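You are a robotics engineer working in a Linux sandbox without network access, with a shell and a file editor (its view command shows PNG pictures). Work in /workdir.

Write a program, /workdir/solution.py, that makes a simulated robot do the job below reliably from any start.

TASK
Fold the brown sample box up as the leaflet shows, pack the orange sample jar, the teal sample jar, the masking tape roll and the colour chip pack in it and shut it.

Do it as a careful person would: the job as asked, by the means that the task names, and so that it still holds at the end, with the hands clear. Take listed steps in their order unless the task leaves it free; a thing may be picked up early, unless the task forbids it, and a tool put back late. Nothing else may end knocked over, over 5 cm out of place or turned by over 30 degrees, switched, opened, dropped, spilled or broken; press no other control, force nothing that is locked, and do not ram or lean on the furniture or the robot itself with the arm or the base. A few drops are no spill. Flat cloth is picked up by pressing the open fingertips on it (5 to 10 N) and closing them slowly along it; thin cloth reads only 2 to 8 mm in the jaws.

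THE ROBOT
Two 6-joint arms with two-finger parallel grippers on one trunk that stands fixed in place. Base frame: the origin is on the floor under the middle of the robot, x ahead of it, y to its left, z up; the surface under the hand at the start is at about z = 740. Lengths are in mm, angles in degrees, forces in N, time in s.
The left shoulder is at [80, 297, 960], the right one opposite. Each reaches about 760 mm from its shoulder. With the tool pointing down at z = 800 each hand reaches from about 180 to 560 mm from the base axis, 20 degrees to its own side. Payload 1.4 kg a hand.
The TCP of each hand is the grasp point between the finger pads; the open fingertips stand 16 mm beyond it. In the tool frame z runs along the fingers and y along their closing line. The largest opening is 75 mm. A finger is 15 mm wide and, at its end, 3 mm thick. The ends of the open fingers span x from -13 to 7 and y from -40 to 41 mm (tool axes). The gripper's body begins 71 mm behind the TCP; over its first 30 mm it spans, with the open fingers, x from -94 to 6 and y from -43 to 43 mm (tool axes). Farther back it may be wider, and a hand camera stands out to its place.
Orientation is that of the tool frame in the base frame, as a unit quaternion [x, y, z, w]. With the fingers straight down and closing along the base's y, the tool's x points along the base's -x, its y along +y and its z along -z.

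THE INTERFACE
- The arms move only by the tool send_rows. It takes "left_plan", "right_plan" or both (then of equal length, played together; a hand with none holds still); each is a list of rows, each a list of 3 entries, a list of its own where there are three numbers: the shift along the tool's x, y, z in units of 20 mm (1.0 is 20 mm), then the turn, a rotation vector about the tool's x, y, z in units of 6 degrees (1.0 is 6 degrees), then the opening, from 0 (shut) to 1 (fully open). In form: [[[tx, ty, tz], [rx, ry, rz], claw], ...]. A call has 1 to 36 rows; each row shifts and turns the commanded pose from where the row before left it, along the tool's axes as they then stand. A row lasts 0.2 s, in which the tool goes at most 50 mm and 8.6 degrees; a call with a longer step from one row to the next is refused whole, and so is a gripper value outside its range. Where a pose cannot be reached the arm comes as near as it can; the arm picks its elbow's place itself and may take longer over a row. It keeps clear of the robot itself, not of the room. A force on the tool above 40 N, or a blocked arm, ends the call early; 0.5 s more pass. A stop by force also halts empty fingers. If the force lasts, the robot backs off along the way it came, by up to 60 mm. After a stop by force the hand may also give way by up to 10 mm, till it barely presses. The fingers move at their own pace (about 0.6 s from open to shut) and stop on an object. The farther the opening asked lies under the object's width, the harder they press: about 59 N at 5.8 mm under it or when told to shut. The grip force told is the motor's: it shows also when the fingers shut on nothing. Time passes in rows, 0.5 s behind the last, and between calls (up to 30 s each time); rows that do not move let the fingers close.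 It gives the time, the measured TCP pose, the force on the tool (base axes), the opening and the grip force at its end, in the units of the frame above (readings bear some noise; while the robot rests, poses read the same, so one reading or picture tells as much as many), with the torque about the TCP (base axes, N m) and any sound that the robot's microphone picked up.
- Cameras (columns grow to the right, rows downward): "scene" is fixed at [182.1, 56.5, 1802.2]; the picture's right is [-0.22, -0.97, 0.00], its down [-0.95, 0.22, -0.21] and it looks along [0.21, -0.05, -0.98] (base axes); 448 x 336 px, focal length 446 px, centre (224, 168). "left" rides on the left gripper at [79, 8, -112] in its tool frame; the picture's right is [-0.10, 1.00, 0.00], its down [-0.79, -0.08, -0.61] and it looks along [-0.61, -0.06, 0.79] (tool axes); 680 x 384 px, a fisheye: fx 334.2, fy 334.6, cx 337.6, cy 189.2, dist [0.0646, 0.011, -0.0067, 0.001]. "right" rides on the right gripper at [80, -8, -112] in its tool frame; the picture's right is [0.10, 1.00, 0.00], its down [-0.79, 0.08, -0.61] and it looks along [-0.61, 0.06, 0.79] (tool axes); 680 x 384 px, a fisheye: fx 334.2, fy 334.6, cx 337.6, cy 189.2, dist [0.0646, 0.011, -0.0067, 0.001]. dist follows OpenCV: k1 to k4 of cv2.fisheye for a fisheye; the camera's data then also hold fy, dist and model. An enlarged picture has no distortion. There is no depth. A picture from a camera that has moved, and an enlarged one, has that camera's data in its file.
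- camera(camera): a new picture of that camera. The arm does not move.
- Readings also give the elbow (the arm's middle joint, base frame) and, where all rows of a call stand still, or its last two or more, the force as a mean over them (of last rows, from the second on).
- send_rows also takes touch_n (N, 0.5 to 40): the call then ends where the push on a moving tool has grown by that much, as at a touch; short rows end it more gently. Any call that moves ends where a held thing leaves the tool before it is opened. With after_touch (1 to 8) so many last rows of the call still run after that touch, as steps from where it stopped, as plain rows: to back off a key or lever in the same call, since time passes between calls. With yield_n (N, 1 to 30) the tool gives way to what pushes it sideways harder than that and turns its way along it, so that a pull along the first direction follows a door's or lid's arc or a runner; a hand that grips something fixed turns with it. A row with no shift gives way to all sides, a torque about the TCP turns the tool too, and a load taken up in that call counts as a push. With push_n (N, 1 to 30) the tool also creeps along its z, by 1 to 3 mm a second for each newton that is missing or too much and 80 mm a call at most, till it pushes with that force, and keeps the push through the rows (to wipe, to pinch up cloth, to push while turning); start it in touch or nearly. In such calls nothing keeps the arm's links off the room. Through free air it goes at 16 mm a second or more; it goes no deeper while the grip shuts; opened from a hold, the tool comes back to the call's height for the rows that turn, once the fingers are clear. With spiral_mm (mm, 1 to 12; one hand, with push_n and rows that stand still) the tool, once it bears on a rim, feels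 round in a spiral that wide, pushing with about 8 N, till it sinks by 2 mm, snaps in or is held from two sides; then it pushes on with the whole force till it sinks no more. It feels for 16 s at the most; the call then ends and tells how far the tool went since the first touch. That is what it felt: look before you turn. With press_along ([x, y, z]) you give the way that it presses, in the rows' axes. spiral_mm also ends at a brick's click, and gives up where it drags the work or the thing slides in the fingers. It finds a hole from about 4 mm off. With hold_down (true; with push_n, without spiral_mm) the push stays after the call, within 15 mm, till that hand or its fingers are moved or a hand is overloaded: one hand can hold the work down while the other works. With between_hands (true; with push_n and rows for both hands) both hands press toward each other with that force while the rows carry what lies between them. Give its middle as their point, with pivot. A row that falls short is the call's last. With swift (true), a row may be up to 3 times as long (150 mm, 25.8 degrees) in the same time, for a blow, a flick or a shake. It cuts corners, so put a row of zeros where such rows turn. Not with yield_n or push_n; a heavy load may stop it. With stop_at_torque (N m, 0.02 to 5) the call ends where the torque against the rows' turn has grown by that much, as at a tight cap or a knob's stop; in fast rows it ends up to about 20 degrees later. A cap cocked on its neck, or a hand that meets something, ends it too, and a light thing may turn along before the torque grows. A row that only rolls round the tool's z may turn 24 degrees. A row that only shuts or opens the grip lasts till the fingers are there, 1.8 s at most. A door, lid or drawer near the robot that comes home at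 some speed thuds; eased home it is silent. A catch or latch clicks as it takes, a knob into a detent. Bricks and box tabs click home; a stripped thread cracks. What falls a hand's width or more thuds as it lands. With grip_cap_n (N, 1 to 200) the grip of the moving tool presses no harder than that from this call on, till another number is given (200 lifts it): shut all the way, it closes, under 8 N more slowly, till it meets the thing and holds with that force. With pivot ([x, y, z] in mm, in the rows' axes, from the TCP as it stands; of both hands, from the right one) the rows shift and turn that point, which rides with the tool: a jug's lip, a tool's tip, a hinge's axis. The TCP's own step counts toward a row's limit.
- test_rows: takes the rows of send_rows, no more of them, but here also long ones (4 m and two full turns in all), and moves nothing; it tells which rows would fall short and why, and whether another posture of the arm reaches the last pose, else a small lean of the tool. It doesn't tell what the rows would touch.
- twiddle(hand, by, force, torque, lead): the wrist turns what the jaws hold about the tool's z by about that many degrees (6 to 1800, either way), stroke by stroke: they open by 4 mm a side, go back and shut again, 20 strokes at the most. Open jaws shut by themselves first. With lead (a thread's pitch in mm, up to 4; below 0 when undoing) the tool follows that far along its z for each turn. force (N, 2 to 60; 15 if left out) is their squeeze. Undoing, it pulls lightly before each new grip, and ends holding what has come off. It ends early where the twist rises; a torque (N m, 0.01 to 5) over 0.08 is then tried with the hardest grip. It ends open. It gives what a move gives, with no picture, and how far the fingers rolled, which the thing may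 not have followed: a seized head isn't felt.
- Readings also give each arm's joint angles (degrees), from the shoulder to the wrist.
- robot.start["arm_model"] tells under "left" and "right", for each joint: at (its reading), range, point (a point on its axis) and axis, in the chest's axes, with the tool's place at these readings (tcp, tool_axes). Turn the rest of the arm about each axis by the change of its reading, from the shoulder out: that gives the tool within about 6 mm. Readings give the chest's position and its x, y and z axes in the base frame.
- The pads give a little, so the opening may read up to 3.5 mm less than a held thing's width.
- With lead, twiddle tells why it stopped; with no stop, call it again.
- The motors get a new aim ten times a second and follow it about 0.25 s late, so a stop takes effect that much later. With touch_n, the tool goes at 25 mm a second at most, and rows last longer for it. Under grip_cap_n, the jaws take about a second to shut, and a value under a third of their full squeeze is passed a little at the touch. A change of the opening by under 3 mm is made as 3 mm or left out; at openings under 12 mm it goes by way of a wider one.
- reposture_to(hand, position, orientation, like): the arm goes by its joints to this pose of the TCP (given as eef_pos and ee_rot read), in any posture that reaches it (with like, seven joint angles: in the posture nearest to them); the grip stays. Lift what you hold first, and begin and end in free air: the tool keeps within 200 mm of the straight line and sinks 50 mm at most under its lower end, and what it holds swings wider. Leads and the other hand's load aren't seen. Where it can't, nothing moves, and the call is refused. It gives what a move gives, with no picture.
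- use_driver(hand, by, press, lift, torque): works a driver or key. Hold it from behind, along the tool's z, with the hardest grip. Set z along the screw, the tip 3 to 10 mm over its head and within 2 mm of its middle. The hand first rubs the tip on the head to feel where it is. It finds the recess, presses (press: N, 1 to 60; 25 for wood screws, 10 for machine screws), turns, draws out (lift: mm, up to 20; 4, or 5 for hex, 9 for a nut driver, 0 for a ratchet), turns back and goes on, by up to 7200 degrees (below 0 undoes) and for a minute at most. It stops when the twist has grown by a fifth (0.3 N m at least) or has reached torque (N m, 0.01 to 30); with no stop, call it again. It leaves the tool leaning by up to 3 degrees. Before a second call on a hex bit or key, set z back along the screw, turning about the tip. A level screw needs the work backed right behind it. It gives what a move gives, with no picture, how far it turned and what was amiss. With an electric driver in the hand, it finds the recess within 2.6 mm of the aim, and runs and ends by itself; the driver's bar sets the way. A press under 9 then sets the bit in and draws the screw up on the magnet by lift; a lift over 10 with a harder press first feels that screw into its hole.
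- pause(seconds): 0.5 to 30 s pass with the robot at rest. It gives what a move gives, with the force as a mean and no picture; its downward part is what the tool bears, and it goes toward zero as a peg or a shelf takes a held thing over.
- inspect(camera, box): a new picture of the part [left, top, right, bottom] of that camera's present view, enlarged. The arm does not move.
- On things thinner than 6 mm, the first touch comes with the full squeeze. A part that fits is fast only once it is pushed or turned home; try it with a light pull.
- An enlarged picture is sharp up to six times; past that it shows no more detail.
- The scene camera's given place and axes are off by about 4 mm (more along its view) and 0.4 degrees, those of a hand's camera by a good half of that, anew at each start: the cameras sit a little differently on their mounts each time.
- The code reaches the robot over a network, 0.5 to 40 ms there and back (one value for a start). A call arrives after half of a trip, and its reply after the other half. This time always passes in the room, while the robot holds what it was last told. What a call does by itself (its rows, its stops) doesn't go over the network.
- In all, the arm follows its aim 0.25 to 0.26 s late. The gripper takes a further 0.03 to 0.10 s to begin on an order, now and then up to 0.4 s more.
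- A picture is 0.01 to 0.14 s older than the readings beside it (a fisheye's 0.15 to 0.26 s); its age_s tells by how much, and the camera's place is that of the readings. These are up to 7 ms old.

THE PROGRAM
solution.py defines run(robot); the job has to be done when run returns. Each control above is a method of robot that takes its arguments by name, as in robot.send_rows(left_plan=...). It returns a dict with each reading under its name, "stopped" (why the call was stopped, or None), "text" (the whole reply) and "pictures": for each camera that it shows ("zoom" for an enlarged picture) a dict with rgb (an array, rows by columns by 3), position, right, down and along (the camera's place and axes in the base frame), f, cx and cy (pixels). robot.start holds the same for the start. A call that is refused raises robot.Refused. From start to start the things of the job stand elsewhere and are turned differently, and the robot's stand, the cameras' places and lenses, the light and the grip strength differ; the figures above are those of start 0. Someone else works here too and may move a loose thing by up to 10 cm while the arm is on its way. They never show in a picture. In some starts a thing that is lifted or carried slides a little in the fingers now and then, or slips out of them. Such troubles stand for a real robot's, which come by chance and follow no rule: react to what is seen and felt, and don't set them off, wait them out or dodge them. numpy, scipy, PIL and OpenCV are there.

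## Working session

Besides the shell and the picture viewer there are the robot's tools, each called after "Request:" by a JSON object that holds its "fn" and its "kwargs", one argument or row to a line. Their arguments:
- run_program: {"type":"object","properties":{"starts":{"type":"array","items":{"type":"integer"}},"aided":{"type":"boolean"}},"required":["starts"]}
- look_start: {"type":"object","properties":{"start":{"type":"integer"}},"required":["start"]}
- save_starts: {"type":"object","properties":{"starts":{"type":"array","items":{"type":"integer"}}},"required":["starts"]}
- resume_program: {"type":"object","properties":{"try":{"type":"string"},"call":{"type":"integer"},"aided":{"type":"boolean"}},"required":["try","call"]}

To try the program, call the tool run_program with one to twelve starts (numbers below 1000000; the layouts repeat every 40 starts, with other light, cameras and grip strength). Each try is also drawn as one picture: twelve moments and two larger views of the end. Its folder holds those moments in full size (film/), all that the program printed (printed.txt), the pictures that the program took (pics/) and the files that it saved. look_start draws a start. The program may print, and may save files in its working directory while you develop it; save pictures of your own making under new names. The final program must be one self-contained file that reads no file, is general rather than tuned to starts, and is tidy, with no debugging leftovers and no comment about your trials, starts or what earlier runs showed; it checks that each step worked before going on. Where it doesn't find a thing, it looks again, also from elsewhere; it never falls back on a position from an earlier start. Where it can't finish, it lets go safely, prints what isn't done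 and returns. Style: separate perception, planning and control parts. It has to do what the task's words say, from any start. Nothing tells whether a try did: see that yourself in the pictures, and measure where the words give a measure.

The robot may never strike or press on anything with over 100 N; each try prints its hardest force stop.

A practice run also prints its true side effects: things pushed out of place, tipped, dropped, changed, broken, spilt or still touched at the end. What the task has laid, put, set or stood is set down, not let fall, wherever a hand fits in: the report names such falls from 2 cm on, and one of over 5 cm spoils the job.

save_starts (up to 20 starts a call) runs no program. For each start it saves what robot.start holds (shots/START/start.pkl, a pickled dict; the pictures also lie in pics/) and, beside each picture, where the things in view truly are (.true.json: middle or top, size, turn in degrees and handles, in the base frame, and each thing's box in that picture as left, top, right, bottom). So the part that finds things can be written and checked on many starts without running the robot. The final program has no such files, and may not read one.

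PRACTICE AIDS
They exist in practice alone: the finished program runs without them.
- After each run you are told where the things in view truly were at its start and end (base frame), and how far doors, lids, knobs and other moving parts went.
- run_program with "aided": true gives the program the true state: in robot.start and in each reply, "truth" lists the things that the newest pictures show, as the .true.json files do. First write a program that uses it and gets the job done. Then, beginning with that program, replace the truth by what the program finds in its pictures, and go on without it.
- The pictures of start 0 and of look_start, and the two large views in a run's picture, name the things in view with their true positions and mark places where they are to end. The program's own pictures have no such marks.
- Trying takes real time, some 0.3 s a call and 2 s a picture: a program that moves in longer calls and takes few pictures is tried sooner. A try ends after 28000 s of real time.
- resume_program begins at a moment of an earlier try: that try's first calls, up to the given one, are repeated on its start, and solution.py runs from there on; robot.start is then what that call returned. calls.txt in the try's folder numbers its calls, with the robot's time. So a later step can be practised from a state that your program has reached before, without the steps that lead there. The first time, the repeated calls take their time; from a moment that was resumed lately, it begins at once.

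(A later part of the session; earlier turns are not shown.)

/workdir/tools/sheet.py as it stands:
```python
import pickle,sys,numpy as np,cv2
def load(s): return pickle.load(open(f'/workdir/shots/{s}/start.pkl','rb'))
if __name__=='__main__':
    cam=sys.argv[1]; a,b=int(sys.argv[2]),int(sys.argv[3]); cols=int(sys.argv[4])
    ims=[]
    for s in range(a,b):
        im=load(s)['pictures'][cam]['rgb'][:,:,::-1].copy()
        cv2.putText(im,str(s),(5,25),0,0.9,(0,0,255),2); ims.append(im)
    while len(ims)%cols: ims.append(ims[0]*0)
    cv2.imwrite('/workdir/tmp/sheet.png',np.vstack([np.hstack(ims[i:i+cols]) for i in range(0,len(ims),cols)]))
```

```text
start 367: the program ran to its end; ended at 1865 s after 882 calls; force stops 0; side effects: none; picture: runs/107_start367/film.png
truly, at the start (base frame, mm): brown sample box middle [455.0, -165.0, 741.0], turned -162.0 degrees; orange sample jar middle [484.0, 244.0, 759.0], turned -90.0 degrees; brown sample box inside top [455.0, -167.0, 743.0], turned -162.0 degrees; teal sample jar middle [484.0, 168.0, 759.0], turned -90.0 degrees; masking tape roll middle [574.0, 241.0, 753.0], turned 180.0 degrees; colour chip pack middle [574.0, 165.0, 753.0], turned -90.0 degrees; brown sample box right front ear middle [308.0, -95.0, 741.0], turned to -0.0 degrees (shut 90.0, open 0.0); brown sample box right side middle [343.0, -202.0, 741.0], turned to 0.0 degrees (shut 90.0, open 0.0); brown sample box front wall middle [420.0, -58.0, 741.0], turned to -0.0 degrees (shut 90.0, open 0.0); brown sample box wall top middle [411.0, -29.0, 741.0], turned to 0.0 degrees (shut 90.0, open 0.0); brown sample box inner wall middle [402.0, -1.0, 741.0], turned to 0.0 degrees (shut 90.0, open 0.0); folded teal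 t-shirt middle [514.0, 428.0, 792.0], turned -90.0 degrees; brown sample box right back ear middle [377.0, -309.0, 741.0], turned to 0.0 degrees (shut 90.0, open 0.0); folded teal t-shirt middle [527.0, 427.0, 771.0], turned -89.0 degrees; folded teal t-shirt middle [518.0, 430.0, 750.0], turned -91.0 degrees; brown sample box left front ear middle [532.0, -22.0, 741.0], turned to -0.0 degrees (shut 90.0, open 0.0)
truly, at the end (base frame, mm): brown sample box middle [418.0, -77.0, 741.0], turned -179.0 degrees; orange sample jar middle [429.0, -124.0, 758.0], turned 170.0 degrees; teal sample jar middle [370.0, -124.0, 758.0], turned -9.0 degrees; masking tape roll middle [460.0, -49.0, 752.0], turned 177.0 degrees; colour chip pack middle [380.0, -56.0, 752.0], turned 171.0 degrees; mini roller sleeve middle [367.0, -671.0, 770.0], turned -180.0 degrees; folded teal t-shirt middle [514.0, 428.0, 792.0], turned -90.0 degrees; stencil brush middle [367.0, -729.0, 781.0], turned -180.0 degrees; folded teal t-shirt middle [527.0, 427.0, 771.0], turned -89.0 degrees; sanding block middle [457.0, -625.0, 758.0], turned -90.0 degrees; folded teal t-shirt middle [518.0, 430.0, 750.0], turned -91.0 degrees; pink tape roll middle [367.0, -796.0, 749.0], turned -180.0 degrees; picking tray middle [532.0, 205.0, 747.0], turned -90.0 degrees
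truly, parts that move: brown sample box right front ear turns from 90 (shut) to 0 (open) degrees: -0 at the start, -27.9 to 141.9 on the way, 89.6 at the end; brown sample box right side turns from 90 (shut) to 0 (open) degrees: 0 at the start, 0 to 146.6 on the way, 89.7 at the end; brown sample box front wall turns from 90 (shut) to 0 (open) degrees: -0 at the start, -0.5 to 90.8 on the way, 89.5 at the end; brown sample box wall top turns from 90 (shut) to 0 (open) degrees: 0 at the start, -0.4 to 93.3 on the way, 90.3 at the end; brown sample box inner wall turns from 90 (shut) to 0 (open) degrees: 0 at the start, 0 to 122.7 on the way, 89 at the end; brown sample box right back ear turns from 90 (shut) to 0 (open) degrees: 0 at the start, -27.9 to 145.8 on the way, 89.5 at the end; brown sample box left front ear turns from 90 (shut) to 0 (open) degrees: -0 at the start, -26.8 to 144.9 on the way, 89.6 at the end; brown sample box back wall turns from 90 (shut) to 0 (open) degrees: -0 at the start, -0.9 to 90.5 on the way, 87.7 at the end

start 370: the program ran to its end; ended at 2003 s after 981 calls; force stops 1, the hardest at 40 N; side effects: none; picture: runs/107_start370/film.png
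truly, at the start (base frame, mm): brown sample box middle [484.0, -261.0, 741.0], turned -161.0 degrees; orange sample jar middle [491.0, 92.0, 759.0], turned -96.0 degrees; brown sample box inside top [484.0, -263.0, 743.0], turned -161.0 degrees; teal sample jar middle [483.0, 17.0, 759.0], turned -96.0 degrees; masking tape roll middle [581.0, 81.0, 753.0], turned 174.0 degrees; colour chip pack middle [573.0, 5.0, 753.0], turned -96.0 degrees; brown sample box right front ear middle [335.0, -195.0, 741.0], turned to -0.0 degrees (shut 90.0, open 0.0); brown sample box wall top middle [436.0, -126.0, 741.0], turned to 0.0 degrees (shut 90.0, open 0.0); brown sample box inner wall middle [427.0, -99.0, 741.0], turned to 0.0 degrees (shut 90.0, open 0.0); brown sample box front wall middle [446.0, -155.0, 741.0], turned to -0.0 degrees (shut 90.0, open 0.0); brown sample box right side middle [372.0, -301.0, 741.0], turned to -0.0 degrees (shut 90.0, open 0.0); folded teal t-shirt middle [514.0, 328.0, 792.0], turned -90.0 degrees; folded teal t-shirt middle [527.0, 327.0, 771.0], turned -89.0 degrees; folded teal t-shirt middle [518.0, 330.0, 750.0], turned -91.0 degrees; brown sample box left front ear middle [558.0, -116.0, 741.0], turned to -0.0 degrees (shut 90.0, open 0.0); brown sample box right back ear middle [410.0, -407.0, 741.0], turned to 0.0 degrees (shut 90.0, open 0.0)
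truly, at the end (base frame, mm): brown sample box middle [441.0, -219.0, 741.0], turned 180.0 degrees; orange sample jar middle [441.0, -265.0, 758.0], turned -118.0 degrees; brown sample box inside top [441.0, -221.0, 743.0], turned 180.0 degrees; teal sample jar middle [391.0, -266.0, 758.0], turned 145.0 degrees; masking tape roll middle [472.0, -196.0, 752.0], turned 155.0 degrees; colour chip pack middle [400.0, -195.0, 752.0], turned 31.0 degrees; folded teal t-shirt middle [514.0, 328.0, 792.0], turned -90.0 degrees; brown sample box right back ear middle [378.0, -303.0, 768.0], turned to 89.5 degrees (shut 90.0, open 0.0); folded teal t-shirt middle [527.0, 327.0, 771.0], turned -89.0 degrees; folded teal t-shirt middle [518.0, 330.0, 750.0], turned -91.0 degrees; mini roller sleeve middle [367.0, -771.0, 770.0], turned 180.0 degrees; brown sample box back wall middle [440.0, -307.0, 768.0], turned to 87.7 degrees (shut 90.0, open 0.0); sanding block middle [457.0, -725.0, 758.0], turned -90.0 degrees; brown sample box right lid wing middle [355.0, -223.0, 770.0], turned to 94.2 degrees (shut 90.0, open 0.0); brown sample box right side middle [349.0, -219.0, 768.0], turned to 89.7 degrees (shut 90.0, open 0.0); stencil brush middle [367.0, -829.0, 781.0], turned 180.0 degrees
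truly, parts that move: brown sample box right front ear turns from 90 (shut) to 0 (open) degrees: -0 at the start, -12.7 to 146.7 on the way, 89.6 at the end; brown sample box wall top turns from 90 (shut) to 0 (open) degrees: 0 at the start, -0.4 to 88.1 on the way, 85.9 at the end; brown sample box inner wall turns from 90 (shut) to 0 (open) degrees: 0 at the start, 0 to 116.9 on the way, 93.3 at the end; brown sample box front wall turns from 90 (shut) to 0 (open) degrees: -0 at the start, -0.4 to 91.1 on the way, 89.5 at the end; brown sample box right side turns from 90 (shut) to 0 (open) degrees: -0 at the start, -0 to 140.6 on the way, 89.7 at the end; brown sample box left front ear turns from 90 (shut) to 0 (open) degrees: -0 at the start, -27.1 to 146 on the way, 89.6 at the end; brown sample box right back ear turns from 90 (shut) to 0 (open) degrees: 0 at the start, -12.7 to 144.5 on the way, 89.5 at the end; brown sample box back wall turns from 90 (shut) to 0 (open) degrees: -0 at the start, -0.3 to 90.5 on the way, 87.7 at the end

start 372: the program ran to its end; ended at 1989 s after 943 calls; force stops 0; side effects: none; picture: runs/107_start372/film.png
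truly, at the start (base frame, mm): brown sample box middle [488.0, -212.0, 741.0], turned -175.0 degrees; orange sample jar middle [492.0, 197.0, 759.0], turned -91.0 degrees; brown sample box inside top [488.0, -214.0, 743.0], turned -175.0 degrees; teal sample jar middle [491.0, 121.0, 759.0], turned -91.0 degrees; masking tape roll middle [582.0, 193.0, 753.0], turned 179.0 degrees; colour chip pack middle [581.0, 117.0, 753.0], turned -91.0 degrees; brown sample box right front ear middle [360.0, -111.0, 741.0], turned to -0.0 degrees (shut 90.0, open 0.0); brown sample box right side middle [370.0, -223.0, 741.0], turned to 0.0 degrees (shut 90.0, open 0.0); brown sample box wall top middle [475.0, -70.0, 741.0], turned to -0.0 degrees (shut 90.0, open 0.0); brown sample box inner wall middle [472.0, -41.0, 741.0], turned to -0.0 degrees (shut 90.0, open 0.0); brown sample box front wall middle [477.0, -100.0, 741.0], turned to -0.0 degrees (shut 90.0, open 0.0); folded teal t-shirt middle [564.0, 378.0, 792.0], turned -90.0 degrees; brown sample box right back ear middle [381.0, -335.0, 741.0], turned to 0.0 degrees (shut 90.0, open 0.0); folded teal t-shirt middle [577.0, 377.0, 771.0], turned -89.0 degrees; folded teal t-shirt middle [568.0, 380.0, 750.0], turned -91.0 degrees; brown sample box left front ear middle [595.0, -89.0, 741.0], turned to -0.0 degrees (shut 90.0, open 0.0)
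truly, at the end (base frame, mm): brown sample box middle [459.0, -128.0, 741.0], turned -177.0 degrees; orange sample jar middle [475.0, -173.0, 758.0], turned -148.0 degrees; brown sample box inside top [459.0, -129.0, 743.0], turned -177.0 degrees; teal sample jar middle [424.0, -177.0, 758.0], turned -167.0 degrees; masking tape roll middle [497.0, -97.0, 752.0], turned 141.0 degrees; colour chip pack middle [420.0, -106.0, 752.0], turned 173.0 degrees; mini roller sleeve middle [417.0, -721.0, 770.0], turned -180.0 degrees; folded teal t-shirt middle [564.0, 378.0, 792.0], turned -90.0 degrees; folded teal t-shirt middle [577.0, 377.0, 771.0], turned -89.0 degrees; stencil brush middle [417.0, -779.0, 781.0], turned -180.0 degrees; folded teal t-shirt middle [568.0, 380.0, 750.0], turned -91.0 degrees; sanding block middle [507.0, -675.0, 758.0], turned -90.0 degrees; brown sample box right back ear middle [402.0, -215.0, 768.0], turned to 89.5 degrees (shut 90.0, open 0.0); brown sample box back wall middle [464.0, -215.0, 768.0], turned to 87.7 degrees (shut 90.0, open 0.0)
truly, parts that move: brown sample box right front ear turns from 90 (shut) to 0 (open) degrees: -0 at the start, -27.8 to 147.2 on the way, 89.6 at the end; brown sample box right side turns from 90 (shut) to 0 (open) degrees: 0 at the start, 0 to 148.1 on the way, 89.7 at the end; brown sample box wall top turns from 90 (shut) to 0 (open) degrees: -0 at the start, -0.2 to 92.2 on the way, 90.2 at the end; brown sample box inner wall turns from 90 (shut) to 0 (open) degrees: -0 at the start, -0 to 109.6 on the way, 89.1 at the end; brown sample box front wall turns from 90 (shut) to 0 (open) degrees: -0 at the start, -0.2 to 90.5 on the way, 89.5 at the end; brown sample box right back ear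 turns from 90 (shut) to 0 (open) degrees: 0 at the start, -27.8 to 146 on the way, 89.5 at the end; brown sample box left front ear turns from 90 (shut) to 0 (open) degrees: -0 at the start, -27.8 to 145.7 on the way, 89.6 at the end; brown sample box back wall turns from 90 (shut) to 0 (open) degrees: -0 at the start, -0.6 to 90.5 on the way, 87.7 at the end

start 377: the program ran to its end; ended at 1856 s after 914 calls; force stops 0; side effects: none; picture: runs/107_start377/film.png
truly, at the start (base frame, mm): brown sample box middle [404.0, -114.0, 741.0], turned -171.0 degrees; orange sample jar middle [305.0, 228.0, 759.0], turned -87.0 degrees; brown sample box inside top [404.0, -115.0, 743.0], turned -171.0 degrees; teal sample jar middle [309.0, 152.0, 759.0], turned -87.0 degrees; masking tape roll middle [395.0, 231.0, 753.0], turned -177.0 degrees; colour chip pack middle [399.0, 155.0, 753.0], turned -87.0 degrees; brown sample box right front ear middle [270.0, -21.0, 741.0], turned to -0.0 degrees (shut 90.0, open 0.0); picking tray middle [355.0, 193.0, 747.0], turned -87.0 degrees; brown sample box right side middle [287.0, -132.0, 741.0], turned to -0.0 degrees (shut 90.0, open 0.0); brown sample box front wall middle [386.0, -2.0, 741.0], turned to -0.0 degrees (shut 90.0, open 0.0); brown sample box wall top middle [382.0, 28.0, 741.0], turned to 0.0 degrees (shut 90.0, open 0.0); brown sample box inner wall middle [377.0, 57.0, 741.0], turned to 0.0 degrees (shut 90.0, open 0.0); folded teal t-shirt middle [364.0, 478.0, 792.0], turned -90.0 degrees; folded teal t-shirt middle [377.0, 477.0, 771.0], turned -89.0 degrees; brown sample box right back ear middle [305.0, -243.0, 741.0], turned to 0.0 degrees (shut 90.0, open 0.0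); folded teal t-shirt middle [368.0, 480.0, 750.0], turned -91.0 degrees
truly, at the end (base frame, mm): brown sample box middle [384.0, -100.0, 741.0], turned -178.0 degrees; orange sample jar middle [399.0, -144.0, 758.0], turned -85.0 degrees; brown sample box inside top [384.0, -102.0, 743.0], turned -178.0 degrees; teal sample jar middle [339.0, -147.0, 758.0], turned -105.0 degrees; masking tape roll middle [423.0, -71.0, 752.0], turned 172.0 degrees; colour chip pack middle [348.0, -81.0, 752.0], turned -148.0 degrees; folded teal t-shirt middle [364.0, 478.0, 792.0], turned -90.0 degrees; folded teal t-shirt middle [377.0, 477.0, 771.0], turned -89.0 degrees; mini roller sleeve middle [217.0, -621.0, 770.0], turned 180.0 degrees; sanding block middle [307.0, -575.0, 758.0], turned -90.0 degrees; folded teal t-shirt middle [368.0, 480.0, 750.0], turned -91.0 degrees; stencil brush middle [217.0, -679.0, 781.0], turned 180.0 degrees; pink tape roll middle [217.0, -746.0, 749.0], turned 180.0 degrees; picking tray middle [355.0, 193.0, 747.0], turned -87.0 degrees; wooden caddy middle [428.0, -775.0, 775.0], turned -90.0 degrees; green tape roll middle [217.0, -829.0, 749.0], turned 180.0 degrees
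truly, parts that move: brown sample box right front ear turns from 90 (shut) to 0 (open) degrees: -0 at the start, -28.1 to 145.9 on the way, 89.6 at the end; brown sample box right side turns from 90 (shut) to 0 (open) degrees: -0 at the start, -0 to 147 on the way, 89.7 at the end; brown sample box front wall turns from 90 (shut) to 0 (open) degrees: -0 at the start, -0.2 to 90.5 on the way, 89.5 at the end; brown sample box wall top turns from 90 (shut) to 0 (open) degrees: 0 at the start, -0.9 to 90.7 on the way, 87.7 at the end; brown sample box inner wall turns from 90 (shut) to 0 (open) degrees: 0 at the start, 0 to 125.1 on the way, 91.5 at the end; brown sample box right back ear turns from 90 (shut) to 0 (open) degrees: 0 at the start, -28 to 141.6 on the way, 89.5 at the end; brown sample box left front ear turns from 90 (shut) to 0 (open) degrees: -0 at the start, -23.6 to 145.1 on the way, 89.6 at the end; brown sample box back wall turns from 90 (shut) to 0 (open) degrees: -0 at the start, -1.4 to 90.5 on the way, 87.7 at the end

start 380: the program ran to its end; ended at 1651 s after 806 calls; force stops 1, the hardest at 40 N; side effects: none; picture: runs/107_start380/film.png
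truly, at the start (base frame, mm): brown sample box middle [290.0, -302.0, 741.0], turned -159.0 degrees; orange sample jar middle [326.0, 49.0, 759.0], turned -74.0 degrees; brown sample box inside top [290.0, -303.0, 743.0], turned -159.0 degrees; teal sample jar middle [346.0, -24.0, 759.0], turned -74.0 degrees; masking tape roll middle [413.0, 71.0, 753.0], turned -164.0 degrees; colour chip pack middle [433.0, -2.0, 753.0], turned -74.0 degrees; brown sample box front wall middle [250.0, -196.0, 741.0], turned to -0.0 degrees (shut 90.0, open 0.0); brown sample box left side middle [400.0, -260.0, 741.0], turned to 0.0 degrees (shut 90.0, open 0.0); brown sample box wall top middle [239.0, -168.0, 741.0], turned to 0.0 degrees (shut 90.0, open 0.0); brown sample box left front ear middle [360.0, -155.0, 741.0], turned to -0.0 degrees (shut 90.0, open 0.0); picking tray middle [382.0, 25.0, 747.0], turned -74.0 degrees; brown sample box inner wall middle [229.0, -140.0, 741.0], turned to 0.0 degrees (shut 90.0, open 0.0); brown sample box right side middle [179.0, -344.0, 741.0], turned to 0.0 degrees (shut 90.0, open 0.0); brown sample box back wall middle [330.0, -408.0, 741.0], turned to -0.0 degrees (shut 90.0, open 0.0); brown sample box right front ear middle [139.0, -238.0, 741.0], turned to -0.0 degrees (shut 90.0, open 0.0); folded teal t-shirt middle [364.0, 278.0, 792.0], turned -90.0 degrees
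truly, at the end (base frame, mm): brown sample box middle [419.0, -241.0, 741.0], turned 179.0 degrees; orange sample jar middle [427.0, -291.0, 758.0], turned -13.0 degrees; brown sample box inside top [419.0, -243.0, 743.0], turned 179.0 degrees; teal sample jar middle [369.0, -284.0, 758.0], turned -75.0 degrees; masking tape roll middle [453.0, -222.0, 752.0], turned -125.0 degrees; colour chip pack middle [385.0, -223.0, 752.0], turned 31.0 degrees; folded teal t-shirt middle [364.0, 278.0, 792.0], turned -90.0 degrees; folded teal t-shirt middle [377.0, 277.0, 771.0], turned -89.0 degrees; folded teal t-shirt middle [368.0, 280.0, 750.0], turned -91.0 degrees; brown sample box right back ear middle [356.0, -324.0, 768.0], turned to 89.5 degrees (shut 90.0, open 0.0); brown sample box back wall middle [418.0, -329.0, 768.0], turned to 87.9 degrees (shut 90.0, open 0.0); sanding block middle [307.0, -775.0, 758.0], turned -90.0 degrees; brown sample box right lid wing middle [333.0, -245.0, 770.0], turned to 92.9 degrees (shut 90.0, open 0.0); brown sample box right side middle [328.0, -240.0, 768.0], turned to 89.6 degrees (shut 90.0, open 0.0); brown sample box lid middle [419.0, -248.0, 791.0], turned to 94.4 degrees (shut 90.0, open 0.0); mini roller sleeve middle [217.0, -821.0, 770.0], turned 180.0 degrees
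truly, parts that move: brown sample box front wall turns from 90 (shut) to 0 (open) degrees: -0 at the start, -0.3 to 90.5 on the way, 89.5 at the end; brown sample box left side turns from 90 (shut) to 0 (open) degrees: 0 at the start, 0 to 148.1 on the way, 89.6 at the end; brown sample box wall top turns from 90 (shut) to 0 (open) degrees: 0 at the start, -0.3 to 91 on the way, 88.5 at the end; brown sample box left front ear turns from 90 (shut) to 0 (open) degrees: -0 at the start, -27.8 to 145.7 on the way, 89.6 at the end; brown sample box inner wall turns from 90 (shut) to 0 (open) degrees: 0 at the start, 0 to 108.8 on the way, 90.7 at the end; brown sample box right side turns from 90 (shut) to 0 (open) degrees: 0 at the start, 0 to 148.1 on the way, 89.6 at the end; brown sample box back wall turns from 90 (shut) to 0 (open) degrees: -0 at the start, -0.9 to 90.5 on the way, 87.9 at the end; brown sample box right front ear turns from 90 (shut) to 0 (open) degrees: -0 at the start, -27.8 to 146.1 on the way, 89.6 at the end

start 384: the program ran to its end; ended at 2162 s after 1058 calls; force stops 3, the hardest at 40 N; side effects: none; picture: runs/107_start384/film.png
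truly, at the start (base frame, mm): brown sample box middle [518.0, -185.0, 741.0], turned 177.0 degrees; orange sample jar middle [426.0, 165.0, 759.0], turned -84.0 degrees; brown sample box inside top [518.0, -187.0, 743.0], turned 177.0 degrees; teal sample jar middle [434.0, 89.0, 759.0], turned -84.0 degrees; masking tape roll middle [516.0, 173.0, 753.0], turned -174.0 degrees; colour chip pack middle [524.0, 97.0, 753.0], turned -84.0 degrees; brown sample box right side middle [400.0, -179.0, 741.0], turned to 0.0 degrees (shut 90.0, open 0.0); brown sample box right front ear middle [406.0, -66.0, 741.0], turned to -0.0 degrees (shut 90.0, open 0.0); brown sample box right back ear middle [394.0, -291.0, 741.0], turned to 0.0 degrees (shut 90.0, open 0.0); folded teal t-shirt middle [514.0, 378.0, 792.0], turned -90.0 degrees; brown sample box front wall middle [524.0, -72.0, 741.0], turned to -0.0 degrees (shut 90.0, open 0.0); folded teal t-shirt middle [527.0, 377.0, 771.0], turned -89.0 degrees; brown sample box wall top middle [526.0, -42.0, 741.0], turned to -0.0 degrees (shut 90.0, open 0.0); folded teal t-shirt middle [518.0, 380.0, 750.0], turned -91.0 degrees; brown sample box inner wall middle [527.0, -13.0, 741.0], turned to -0.0 degrees (shut 90.0, open 0.0); brown sample box back wall middle [511.0, -298.0, 741.0], turned to -0.0 degrees (shut 90.0, open 0.0)
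truly, at the end (base frame, mm): brown sample box middle [418.0, -162.0, 741.0], turned 167.0 degrees; orange sample jar middle [423.0, -205.0, 758.0], turned -94.0 degrees; teal sample jar middle [359.0, -193.0, 758.0], turned 144.0 degrees; masking tape roll middle [464.0, -143.0, 752.0], turned 115.0 degrees; colour chip pack middle [389.0, -128.0, 752.0], turned 158.0 degrees; folded teal t-shirt middle [514.0, 378.0, 792.0], turned -90.0 degrees; folded teal t-shirt middle [527.0, 377.0, 771.0], turned -89.0 degrees; folded teal t-shirt middle [518.0, 380.0, 750.0], turned -91.0 degrees; mini roller sleeve middle [367.0, -721.0, 770.0], turned 180.0 degrees; stencil brush middle [367.0, -779.0, 781.0], turned 180.0 degrees; sanding block middle [457.0, -675.0, 758.0], turned -90.0 degrees; brown sample box right back ear middle [339.0, -229.0, 768.0], turned to 89.5 degrees (shut 90.0, open 0.0); brown sample box back wall middle [398.0, -247.0, 768.0], turned to 87.7 degrees (shut 90.0, open 0.0); pink tape roll middle [367.0, -846.0, 749.0], turned 180.0 degrees; picking tray middle [477.0, 130.0, 747.0], turned -83.0 degrees
truly, parts that move: brown sample box right side turns from 90 (shut) to 0 (open) degrees: 0 at the start, 0 to 143.7 on the way, 89.7 at the end; brown sample box right front ear turns from 90 (shut) to 0 (open) degrees: -0 at the start, -20.9 to 144.3 on the way, 89.6 at the end; brown sample box right back ear turns from 90 (shut) to 0 (open) degrees: 0 at the start, -20.9 to 147.2 on the way, 89.5 at the end; brown sample box front wall turns from 90 (shut) to 0 (open) degrees: -0 at the start, -0.2 to 90.9 on the way, 89.5 at the end; brown sample box wall top turns from 90 (shut) to 0 (open) degrees: -0 at the start, -0.5 to 97.4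 on the way, 91.9 at the end; brown sample box inner wall turns from 90 (shut) to 0 (open) degrees: -0 at the start, -0 to 109.4 on the way, 87.5 at the end; brown sample box back wall turns from 90 (shut) to 0 (open) degrees: -0 at the start, -0.7 to 90.5 on the way, 87.7 at the end; brown sample box right lid wing turns from 90 (shut) to 0 (open) degrees: 0 at the start, 0 to 155.4 on the way, 92.3 at the end

start 388: the program ran to its end; ended at 1794 s after 865 calls; force stops 0; side effects: none; picture: runs/107_start388/film.png
truly, at the start (base frame, mm): brown sample box middle [358.0, -108.0, 741.0], turned -175.0 degrees; orange sample jar middle [381.0, 236.0, 759.0], turned -103.0 degrees; brown sample box inside top [359.0, -110.0, 743.0], turned -175.0 degrees; teal sample jar middle [364.0, 162.0, 759.0], turned -103.0 degrees; masking tape roll middle [468.0, 214.0, 753.0], turned 167.0 degrees; colour chip pack middle [452.0, 140.0, 753.0], turned -103.0 degrees; brown sample box right front ear middle [232.0, -6.0, 741.0], turned to -0.0 degrees (shut 90.0, open 0.0); brown sample box right side middle [241.0, -118.0, 741.0], turned to -0.0 degrees (shut 90.0, open 0.0); brown sample box front wall middle [349.0, 5.0, 741.0], turned to -0.0 degrees (shut 90.0, open 0.0); brown sample box wall top middle [347.0, 34.0, 741.0], turned to 0.0 degrees (shut 90.0, open 0.0); brown sample box inner wall middle [344.0, 64.0, 741.0], turned to 0.0 degrees (shut 90.0, open 0.0); picking tray middle [419.0, 188.0, 747.0], turned -103.0 degrees; brown sample box right back ear middle [250.0, -230.0, 741.0], turned to 0.0 degrees (shut 90.0, open 0.0); brown sample box back wall middle [368.0, -221.0, 741.0], turned to -0.0 degrees (shut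 90.0, open 0.0); brown sample box left front ear middle [467.0, 14.0, 741.0], turned to -0.0 degrees (shut 90.0, open 0.0); folded teal t-shirt middle [364.0, 428.0, 792.0], turned -90.0 degrees
truly, at the end (base frame, mm): brown sample box middle [387.0, -102.0, 741.0], turned 175.0 degrees; orange sample jar middle [395.0, -148.0, 758.0], turned -105.0 degrees; brown sample box inside top [387.0, -104.0, 743.0], turned 175.0 degrees; teal sample jar middle [333.0, -145.0, 758.0], turned -65.0 degrees; masking tape roll middle [425.0, -81.0, 752.0], turned 23.0 degrees; colour chip pack middle [352.0, -80.0, 752.0], turned -154.0 degrees; folded teal t-shirt middle [364.0, 428.0, 792.0], turned -90.0 degrees; folded teal t-shirt middle [377.0, 427.0, 771.0], turned -89.0 degrees; folded teal t-shirt middle [368.0, 430.0, 750.0], turned -91.0 degrees; sanding block middle [307.0, -625.0, 758.0], turned -90.0 degrees; mini roller sleeve middle [217.0, -671.0, 770.0], turned 180.0 degrees; stencil brush middle [217.0, -729.0, 781.0], turned 180.0 degrees; picking tray middle [419.0, 188.0, 747.0], turned -103.0 degrees; pink tape roll middle [217.0, -796.0, 749.0], turned 180.0 degrees; brown sample box right back ear middle [318.0, -181.0, 768.0], turned to 89.5 degrees (shut 90.0, open 0.0); brown sample box back wall middle [380.0, -190.0, 768.0], turned to 88.1 degrees (shut 90.0, open 0.0)
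truly, parts that move: brown sample box right front ear turns from 90 (shut) to 0 (open) degrees: -0 at the start, -40.6 to 145.6 on the way, 89.6 at the end; brown sample box right side turns from 90 (shut) to 0 (open) degrees: -0 at the start, -0 to 151.7 on the way, 89.7 at the end; brown sample box front wall turns from 90 (shut) to 0 (open) degrees: -0 at the start, -0.2 to 90.6 on the way, 89.5 at the end; brown sample box wall top turns from 90 (shut) to 0 (open) degrees: 0 at the start, -0.4 to 91 on the way, 87.8 at the end; brown sample box inner wall turns from 90 (shut) to 0 (open) degrees: 0 at the start, 0 to 118.2 on the way, 91.4 at the end; brown sample box right back ear turns from 90 (shut) to 0 (open) degrees: 0 at the start, -41 to 146.4 on the way, 89.5 at the end; brown sample box back wall turns from 90 (shut) to 0 (open) degrees: -0 at the start, -1 to 90.5 on the way, 88.1 at the end; brown sample box left front ear turns from 90 (shut) to 0 (open) degrees: -0 at the start, -27.1 to 145.6 on the way, 89.6 at the end

start 393: the program ran to its end; ended at 1755 s after 822 calls; force stops 1, the hardest at 40 N; side effects: none; picture: runs/107_start393/film.png
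truly, at the start (base frame, mm): brown sample box middle [386.0, -114.0, 741.0], turned -167.0 degrees; orange sample jar middle [391.0, 246.0, 759.0], turned -73.0 degrees; brown sample box inside top [387.0, -116.0, 743.0], turned -167.0 degrees; teal sample jar middle [412.0, 173.0, 759.0], turned -73.0 degrees; masking tape roll middle [478.0, 270.0, 753.0], turned -163.0 degrees; colour chip pack middle [499.0, 197.0, 753.0], turned -73.0 degrees; brown sample box right front ear middle [245.0, -32.0, 741.0], turned to -0.0 degrees (shut 90.0, open 0.0); brown sample box front wall middle [360.0, -4.0, 741.0], turned to -0.0 degrees (shut 90.0, open 0.0); brown sample box right side middle [271.0, -142.0, 741.0], turned to -0.0 degrees (shut 90.0, open 0.0); brown sample box wall top middle [353.0, 25.0, 741.0], turned to 0.0 degrees (shut 90.0, open 0.0); brown sample box inner wall middle [346.0, 54.0, 741.0], turned to 0.0 degrees (shut 90.0, open 0.0); picking tray middle [448.0, 223.0, 747.0], turned -73.0 degrees; folded teal t-shirt middle [414.0, 478.0, 792.0], turned -90.0 degrees; brown sample box right back ear middle [297.0, -251.0, 741.0], turned to 0.0 degrees (shut 90.0, open 0.0); brown sample box left front ear middle [475.0, 22.0, 741.0], turned to -0.0 degrees (shut 90.0, open 0.0); folded teal t-shirt middle [427.0, 477.0, 771.0], turned -89.0 degrees
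truly, at the end (base frame, mm): brown sample box middle [371.0, -100.0, 741.0], turned -178.0 degrees; orange sample jar middle [386.0, -144.0, 758.0], turned -132.0 degrees; brown sample box inside top [371.0, -102.0, 743.0], turned -178.0 degrees; teal sample jar middle [328.0, -145.0, 758.0], turned -31.0 degrees; masking tape roll middle [410.0, -74.0, 752.0], turned 159.0 degrees; colour chip pack middle [334.0, -79.0, 752.0], turned -148.0 degrees; folded teal t-shirt middle [414.0, 478.0, 792.0], turned -90.0 degrees; mini roller sleeve middle [267.0, -621.0, 770.0], turned 180.0 degrees; folded teal t-shirt middle [427.0, 477.0, 771.0], turned -89.0 degrees; stencil brush middle [267.0, -679.0, 781.0], turned 180.0 degrees; sanding block middle [357.0, -575.0, 758.0], turned -90.0 degrees; folded teal t-shirt middle [418.0, 480.0, 750.0], turned -91.0 degrees; pink tape roll middle [267.0, -746.0, 749.0], turned 180.0 degrees; picking tray middle [448.0, 223.0, 747.0], turned -73.0 degrees; green tape roll middle [267.0, -829.0, 749.0], turned 180.0 degrees; brown sample box right back ear middle [312.0, -185.0, 768.0], turned to 89.5 degrees (shut 90.0, open 0.0)
truly, parts that move: brown sample box right front ear turns from 90 (shut) to 0 (open) degrees: -0 at the start, -31.4 to 146.3 on the way, 89.6 at the end; brown sample box front wall turns from 90 (shut) to 0 (open) degrees: -0 at the start, -0.2 to 90.6 on the way, 89.5 at the end; brown sample box right side turns from 90 (shut) to 0 (open) degrees: -0 at the start, -0 to 149.1 on the way, 89.7 at the end; brown sample box wall top turns from 90 (shut) to 0 (open) degrees: 0 at the start, -0.5 to 94.5 on the way, 92.1 at the end; brown sample box inner wall turns from 90 (shut) to 0 (open) degrees: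 0 at the start, 0 to 109.7 on the way, 87.1 at the end; brown sample box right back ear turns from 90 (shut) to 0 (open) degrees: 0 at the start, -31.8 to 147.4 on the way, 89.5 at the end; brown sample box left front ear turns from 90 (shut) to 0 (open) degrees: -0 at the start, -27.8 to 145.7 on the way, 89.6 at the end; brown sample box back wall turns from 90 (shut) to 0 (open) degrees: -0 at the start, -0.8 to 90.5 on the way, 87.8 at the end

start 398: the program ran to its end; ended at 2204 s after 1078 calls; force stops 0; side effects: none; picture: runs/107_start398/film.png
truly, at the start (base frame, mm): brown sample box middle [419.0, -127.0, 741.0], turned 171.0 degrees; orange sample jar middle [371.0, 246.0, 759.0], turned -79.0 degrees; brown sample box inside top [418.0, -129.0, 743.0], turned 171.0 degrees; teal sample jar middle [385.0, 172.0, 759.0], turned -79.0 degrees; masking tape roll middle [459.0, 262.0, 753.0], turned -169.0 degrees; colour chip pack middle [474.0, 187.0, 753.0], turned -79.0 degrees; brown sample box right side middle [302.0, -109.0, 741.0], turned to 0.0 degrees (shut 90.0, open 0.0); brown sample box right front ear middle [319.0, 2.0, 741.0], turned to -0.0 degrees (shut 90.0, open 0.0); picking tray middle [425.0, 218.0, 747.0], turned -79.0 degrees; brown sample box right back ear middle [285.0, -221.0, 741.0], turned to 0.0 degrees (shut 90.0, open 0.0); brown sample box front wall middle [436.0, -15.0, 741.0], turned to -0.0 degrees (shut 90.0, open 0.0); brown sample box wall top middle [440.0, 15.0, 741.0], turned to -0.0 degrees (shut 90.0, open 0.0); brown sample box inner wall middle [444.0, 44.0, 741.0], turned to -0.0 degrees (shut 90.0, open 0.0); brown sample box back wall middle [402.0, -239.0, 741.0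], turned to -0.0 degrees (shut 90.0, open 0.0); brown sample box right lid wing middle [279.0, -333.0, 741.0], turned to 0.0 degrees (shut 90.0, open 0.0); brown sample box left side middle [536.0, -144.0, 741.0], turned to 0.0 degrees (shut 90.0, open 0.0)
truly, at the end (base frame, mm): brown sample box middle [408.0, -82.0, 741.0], turned -173.0 degrees; teal sample jar middle [367.0, -132.0, 758.0], turned -31.0 degrees; masking tape roll middle [443.0, -52.0, 752.0], turned -21.0 degrees; colour chip pack middle [367.0, -65.0, 752.0], turned -142.0 degrees; mini roller sleeve middle [317.0, -621.0, 770.0], turned 180.0 degrees; folded teal t-shirt middle [464.0, 478.0, 792.0], turned -90.0 degrees; stencil brush middle [317.0, -679.0, 781.0], turned 180.0 degrees; folded teal t-shirt middle [477.0, 477.0, 771.0], turned -89.0 degrees; sanding block middle [407.0, -575.0, 758.0], turned -90.0 degrees; folded teal t-shirt middle [468.0, 480.0, 750.0], turned -91.0 degrees; pink tape roll middle [317.0, -746.0, 749.0], turned 180.0 degrees; picking tray middle [425.0, 218.0, 747.0], turned -79.0 degrees; green tape roll middle [317.0, -829.0, 749.0], turned 180.0 degrees; brown sample box right back ear middle [355.0, -173.0, 768.0], turned to 89.5 degrees (shut 90.0, open 0.0); wooden caddy middle [528.0, -775.0, 775.0], turned -90.0 degrees
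truly, parts that move: brown sample box right side turns from 90 (shut) to 0 (open) degrees: 0 at the start, 0 to 145.2 on the way, 89.7 at the end; brown sample box right front ear turns from 90 (shut) to 0 (open) degrees: -0 at the start, -25 to 144.9 on the way, 89.6 at the end; brown sample box right back ear turns from 90 (shut) to 0 (open) degrees: 0 at the start, -25 to 147.2 on the way, 89.5 at the end; brown sample box front wall turns from 90 (shut) to 0 (open) degrees: -0 at the start, -0.3 to 91.3 on the way, 89.5 at the end; brown sample box wall top turns from 90 (shut) to 0 (open) degrees: -0 at the start, -0.4 to 97.2 on the way, 92.3 at the end; brown sample box inner wall turns from 90 (shut) to 0 (open) degrees: -0 at the start, -0 to 112.8 on the way, 87 at the end; brown sample box back wall turns from 90 (shut) to 0 (open) degrees: -0 at the start, -1.4 to 90.5 on the way, 87.7 at the end; brown sample box right lid wing turns from 90 (shut) to 0 (open) degrees: 0 at the start, 0 to 153.5 on the way, 89.9 at the end
```

```bash
cd /workdir; for d in runs/107_*; do echo "== $d: $(cat $d/printed.txt | tr '\n' '|' | cut -c1-400)"; done; ls runs/107_start361 runs/107_start361/film; ls runs/107_start361/pics | grep png | tail -30; ls runs/107_start398/pics | grep png | tail -30; cat tmp/sheet.py
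```

```text
== runs/107_start361: 
== runs/107_start363: 
== runs/107_start365: 
== runs/107_start367: 
== runs/107_start370: 
== runs/107_start372: 
== runs/107_start377: 
== runs/107_start380: 
== runs/107_start384: 
== runs/107_start388: 
== runs/107_start393: 
== runs/107_start398: 
runs/107_start361:
calls.txt
film
film.png
pics
printed.txt
solution.py

runs/107_start361/film:
00_0s.png
01_36s.png
02_85s.png
03_134s.png
04_237s.png
05_360s.png
06_578s.png
07_799s.png
08_986s.png
09_1157s.png
10_1429s.png
11_1659s.png
669_left.png
677_right.png
680_right.png
695_right.png
698_right.png
710_right.png
715_left.png
719_right.png
730_right.png
739_right.png
742_right.png
754_right.png
761_right.png
764_right.png
776_right.png
785_right.png
788_right.png
800_right.png
810_right.png
813_right.png
815_right.png
819_left.png
828_right.png
841_left.png
844_left.png
847_left.png
850_left.png
869_right.png
872_right.png
875_right.png
777_right.png
780_right.png
790_right.png
793_right.png
809_right.png
813_right.png
826_right.png
829_right.png
842_right.png
845_right.png
858_right.png
861_right.png
876_right.png
879_right.png
894_right.png
898_left.png
901_left.png
910_right.png
913_right.png
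925_right.png
928_right.png
941_right.png
946_left.png
950_right.png
963_right.png
967_left.png
977_left.png
982_left.png
992_left.png
999_left.png
import sys,cv2,glob,numpy as np
d=sys.argv[1]; ims=[]
for n in sys.argv[2:]:
    dd,n=(n.split(':') if ':' in n else (d,n))
    f=glob.glob(f'/workdir/runs/{dd}/pics/{int(n):03d}_*.png')[0]
    im=cv2.resize(cv2.imread(f),(420,237),interpolation=cv2.INTER_AREA); cv2.putText(im,dd[-3:]+':'+n,(4,16),0,0.55,(0,255,255),2); ims.append(im)
while len(ims)%3: ims.append(ims[0]*0)
cv2.imwrite('/workdir/tmp/s.png',np.vstack([np.hstack(ims[i:i+3]) for i in range(0,len(ims),3)]))
```

View /workdir/runs/107_start361/film.png

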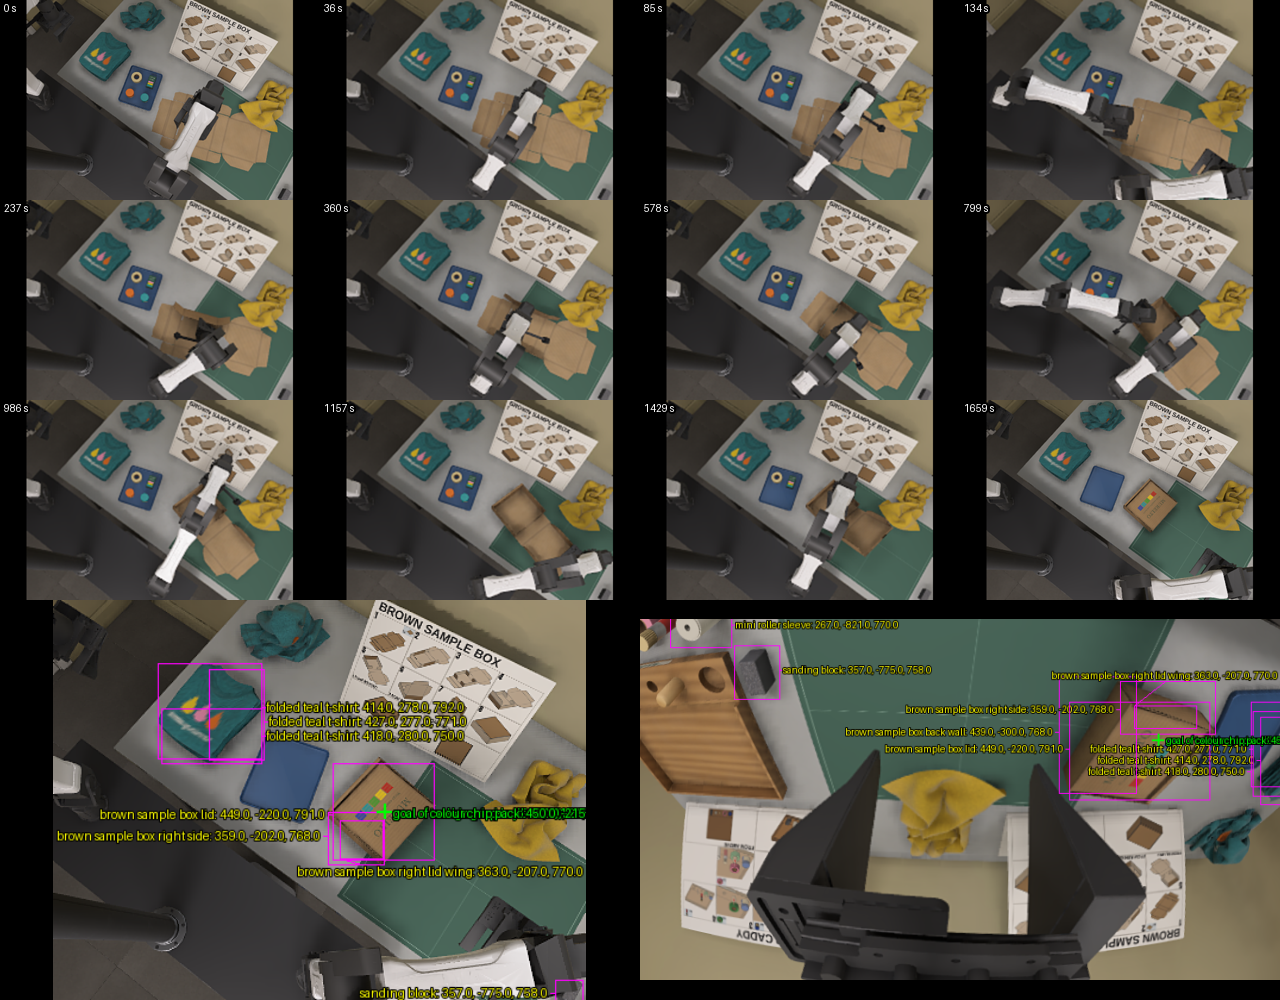

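View /workdir/runs/107_start398/film.png

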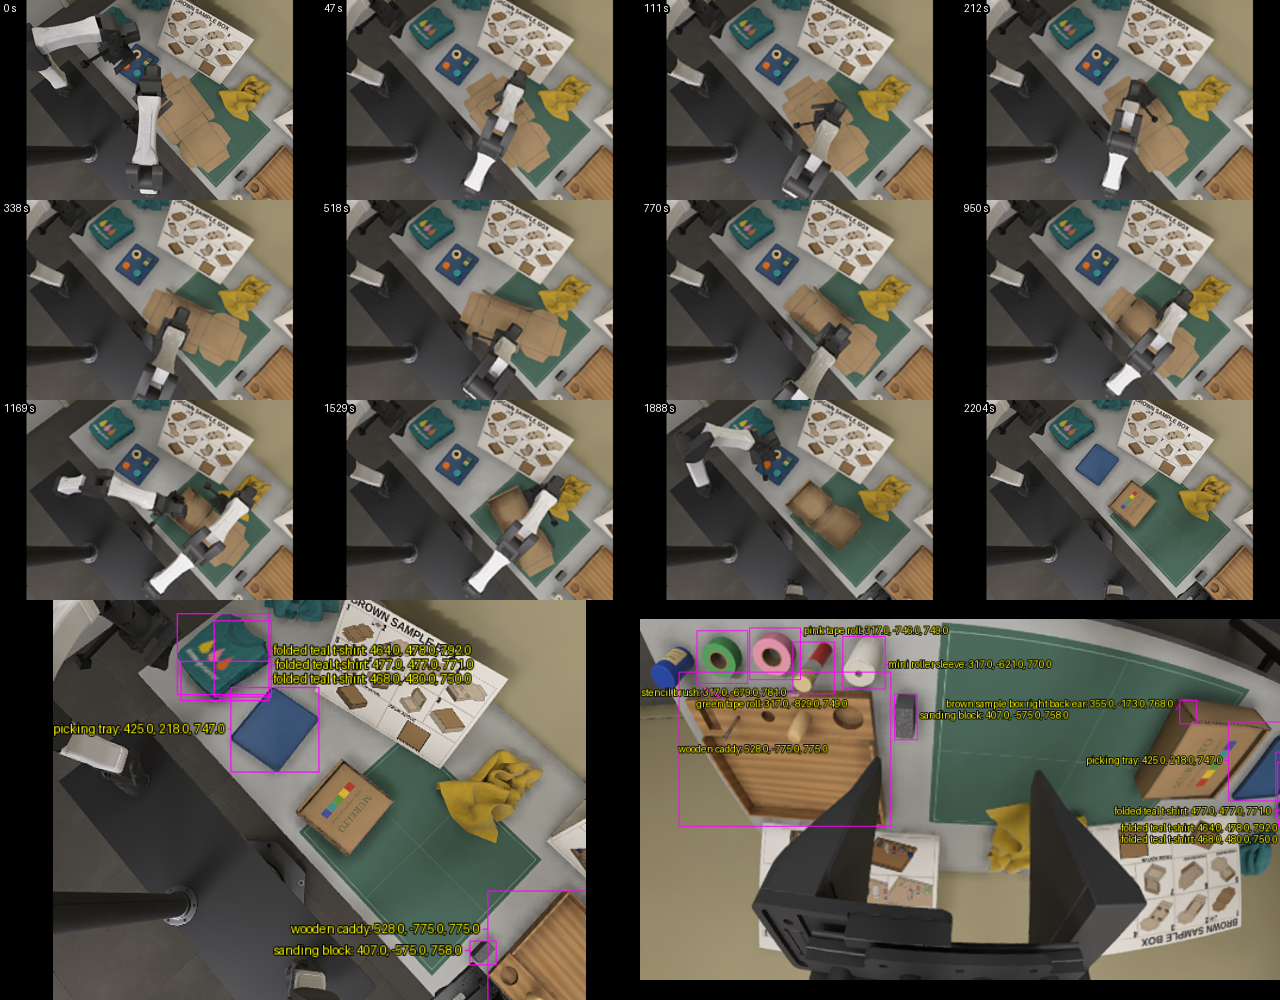

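```bash
cd /workdir && ls runs/107_start398/pics | grep png | sort -n | tail -22 | tr '\n' ' '; echo; ls runs/107_start361/pics | grep png | sort -n | tail -16 | tr '\n' ' '; A=$(ls runs/107_start398/pics | grep png | sort -n | tail -9 | head -6 | cut -d_ -f1 | sed 's/^/107_start398:/' | tr '\n' ' '); python3 tmp/sheet.py 107_start361 761 776 785 788 800 810 $A
```

```text
1002_left.png 1010_left.png 1020_left.png 1023_left.png 1034_left.png 1045_left.png 1049_left.png 1060_left.png 1069_left.png 1074_right.png 1076_right.png 1079_right.png 1091_right.png 1095_left.png 1103_right.png 1117_left.png 1120_left.png 1123_left.png 1126_left.png 1138_right.png 1141_right.png 1144_right.png 
776_right.png 785_right.png 788_right.png 800_right.png 810_right.png 813_right.png 815_right.png 819_left.png 828_right.png 841_left.png 844_left.png 847_left.png 850_left.png 869_right.png 872_right.png 875_right.png 
```

View /workdir/tmp/s.png

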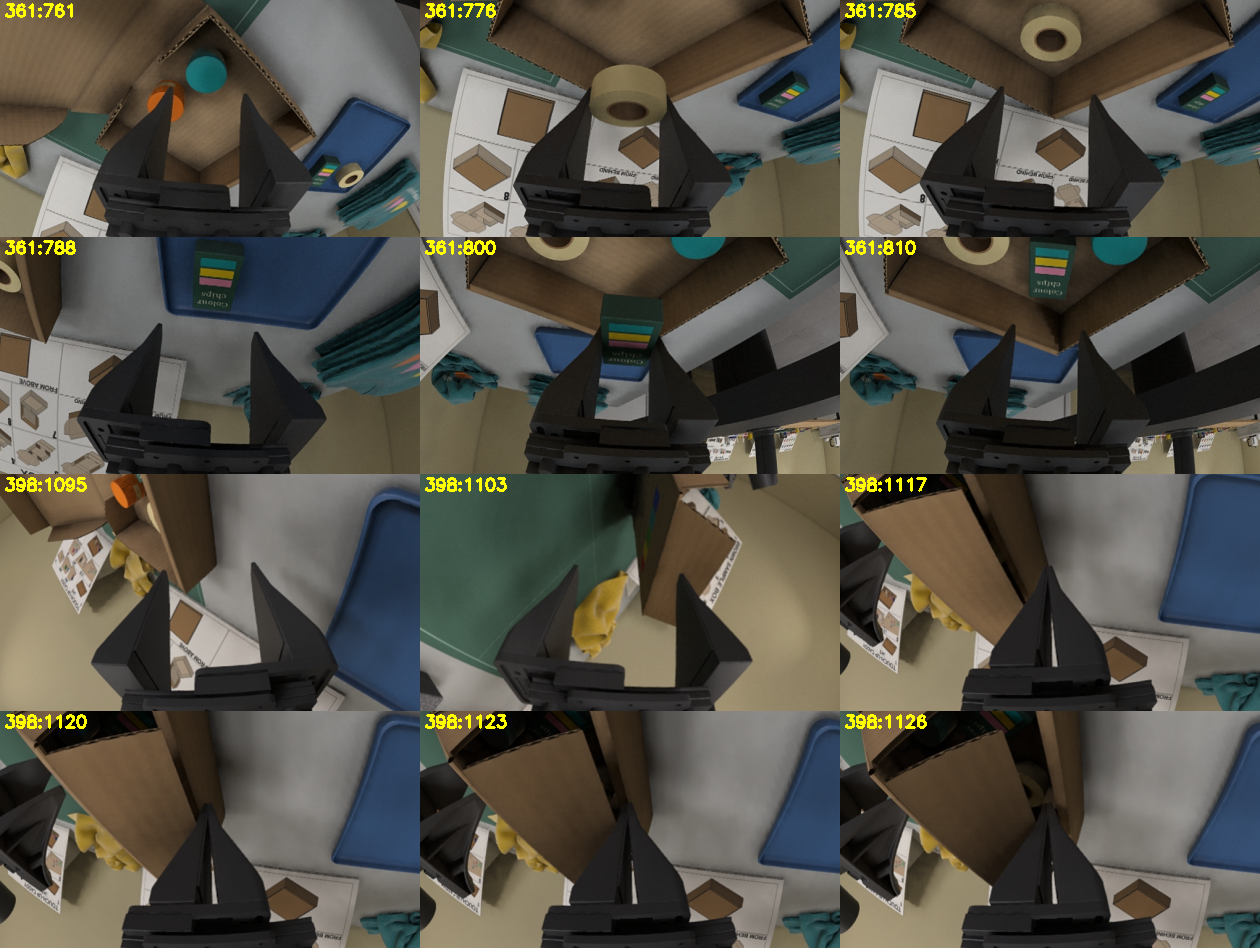

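```bash
cd /workdir && A=""; for d in runs/107_*; do n=$(ls $d/pics | grep png | sort -n | tail -1 | cut -d_ -f1); A="$A $(basename $d):$n"; done; python3 tmp/sheet.py x $A; python3 - <<'E'
import glob,cv2,numpy as np
ims=[]
for d in sorted(glob.glob('/workdir/runs/107_*')):
    f=sorted(glob.glob(d+'/film/11_*'))[0]; im=cv2.imread(f); im=cv2.resize(im,(420,315),interpolation=cv2.INTER_AREA); cv2.putText(im,d[-3:],(4,16),0,0.55,(0,255,255),2); ims.append(im)
cv2.imwrite('/workdir/tmp/e.png',np.vstack([np.hstack(ims[i:i+3]) for i in range(0,12,3)]))
E
```

```text
(no output)
```

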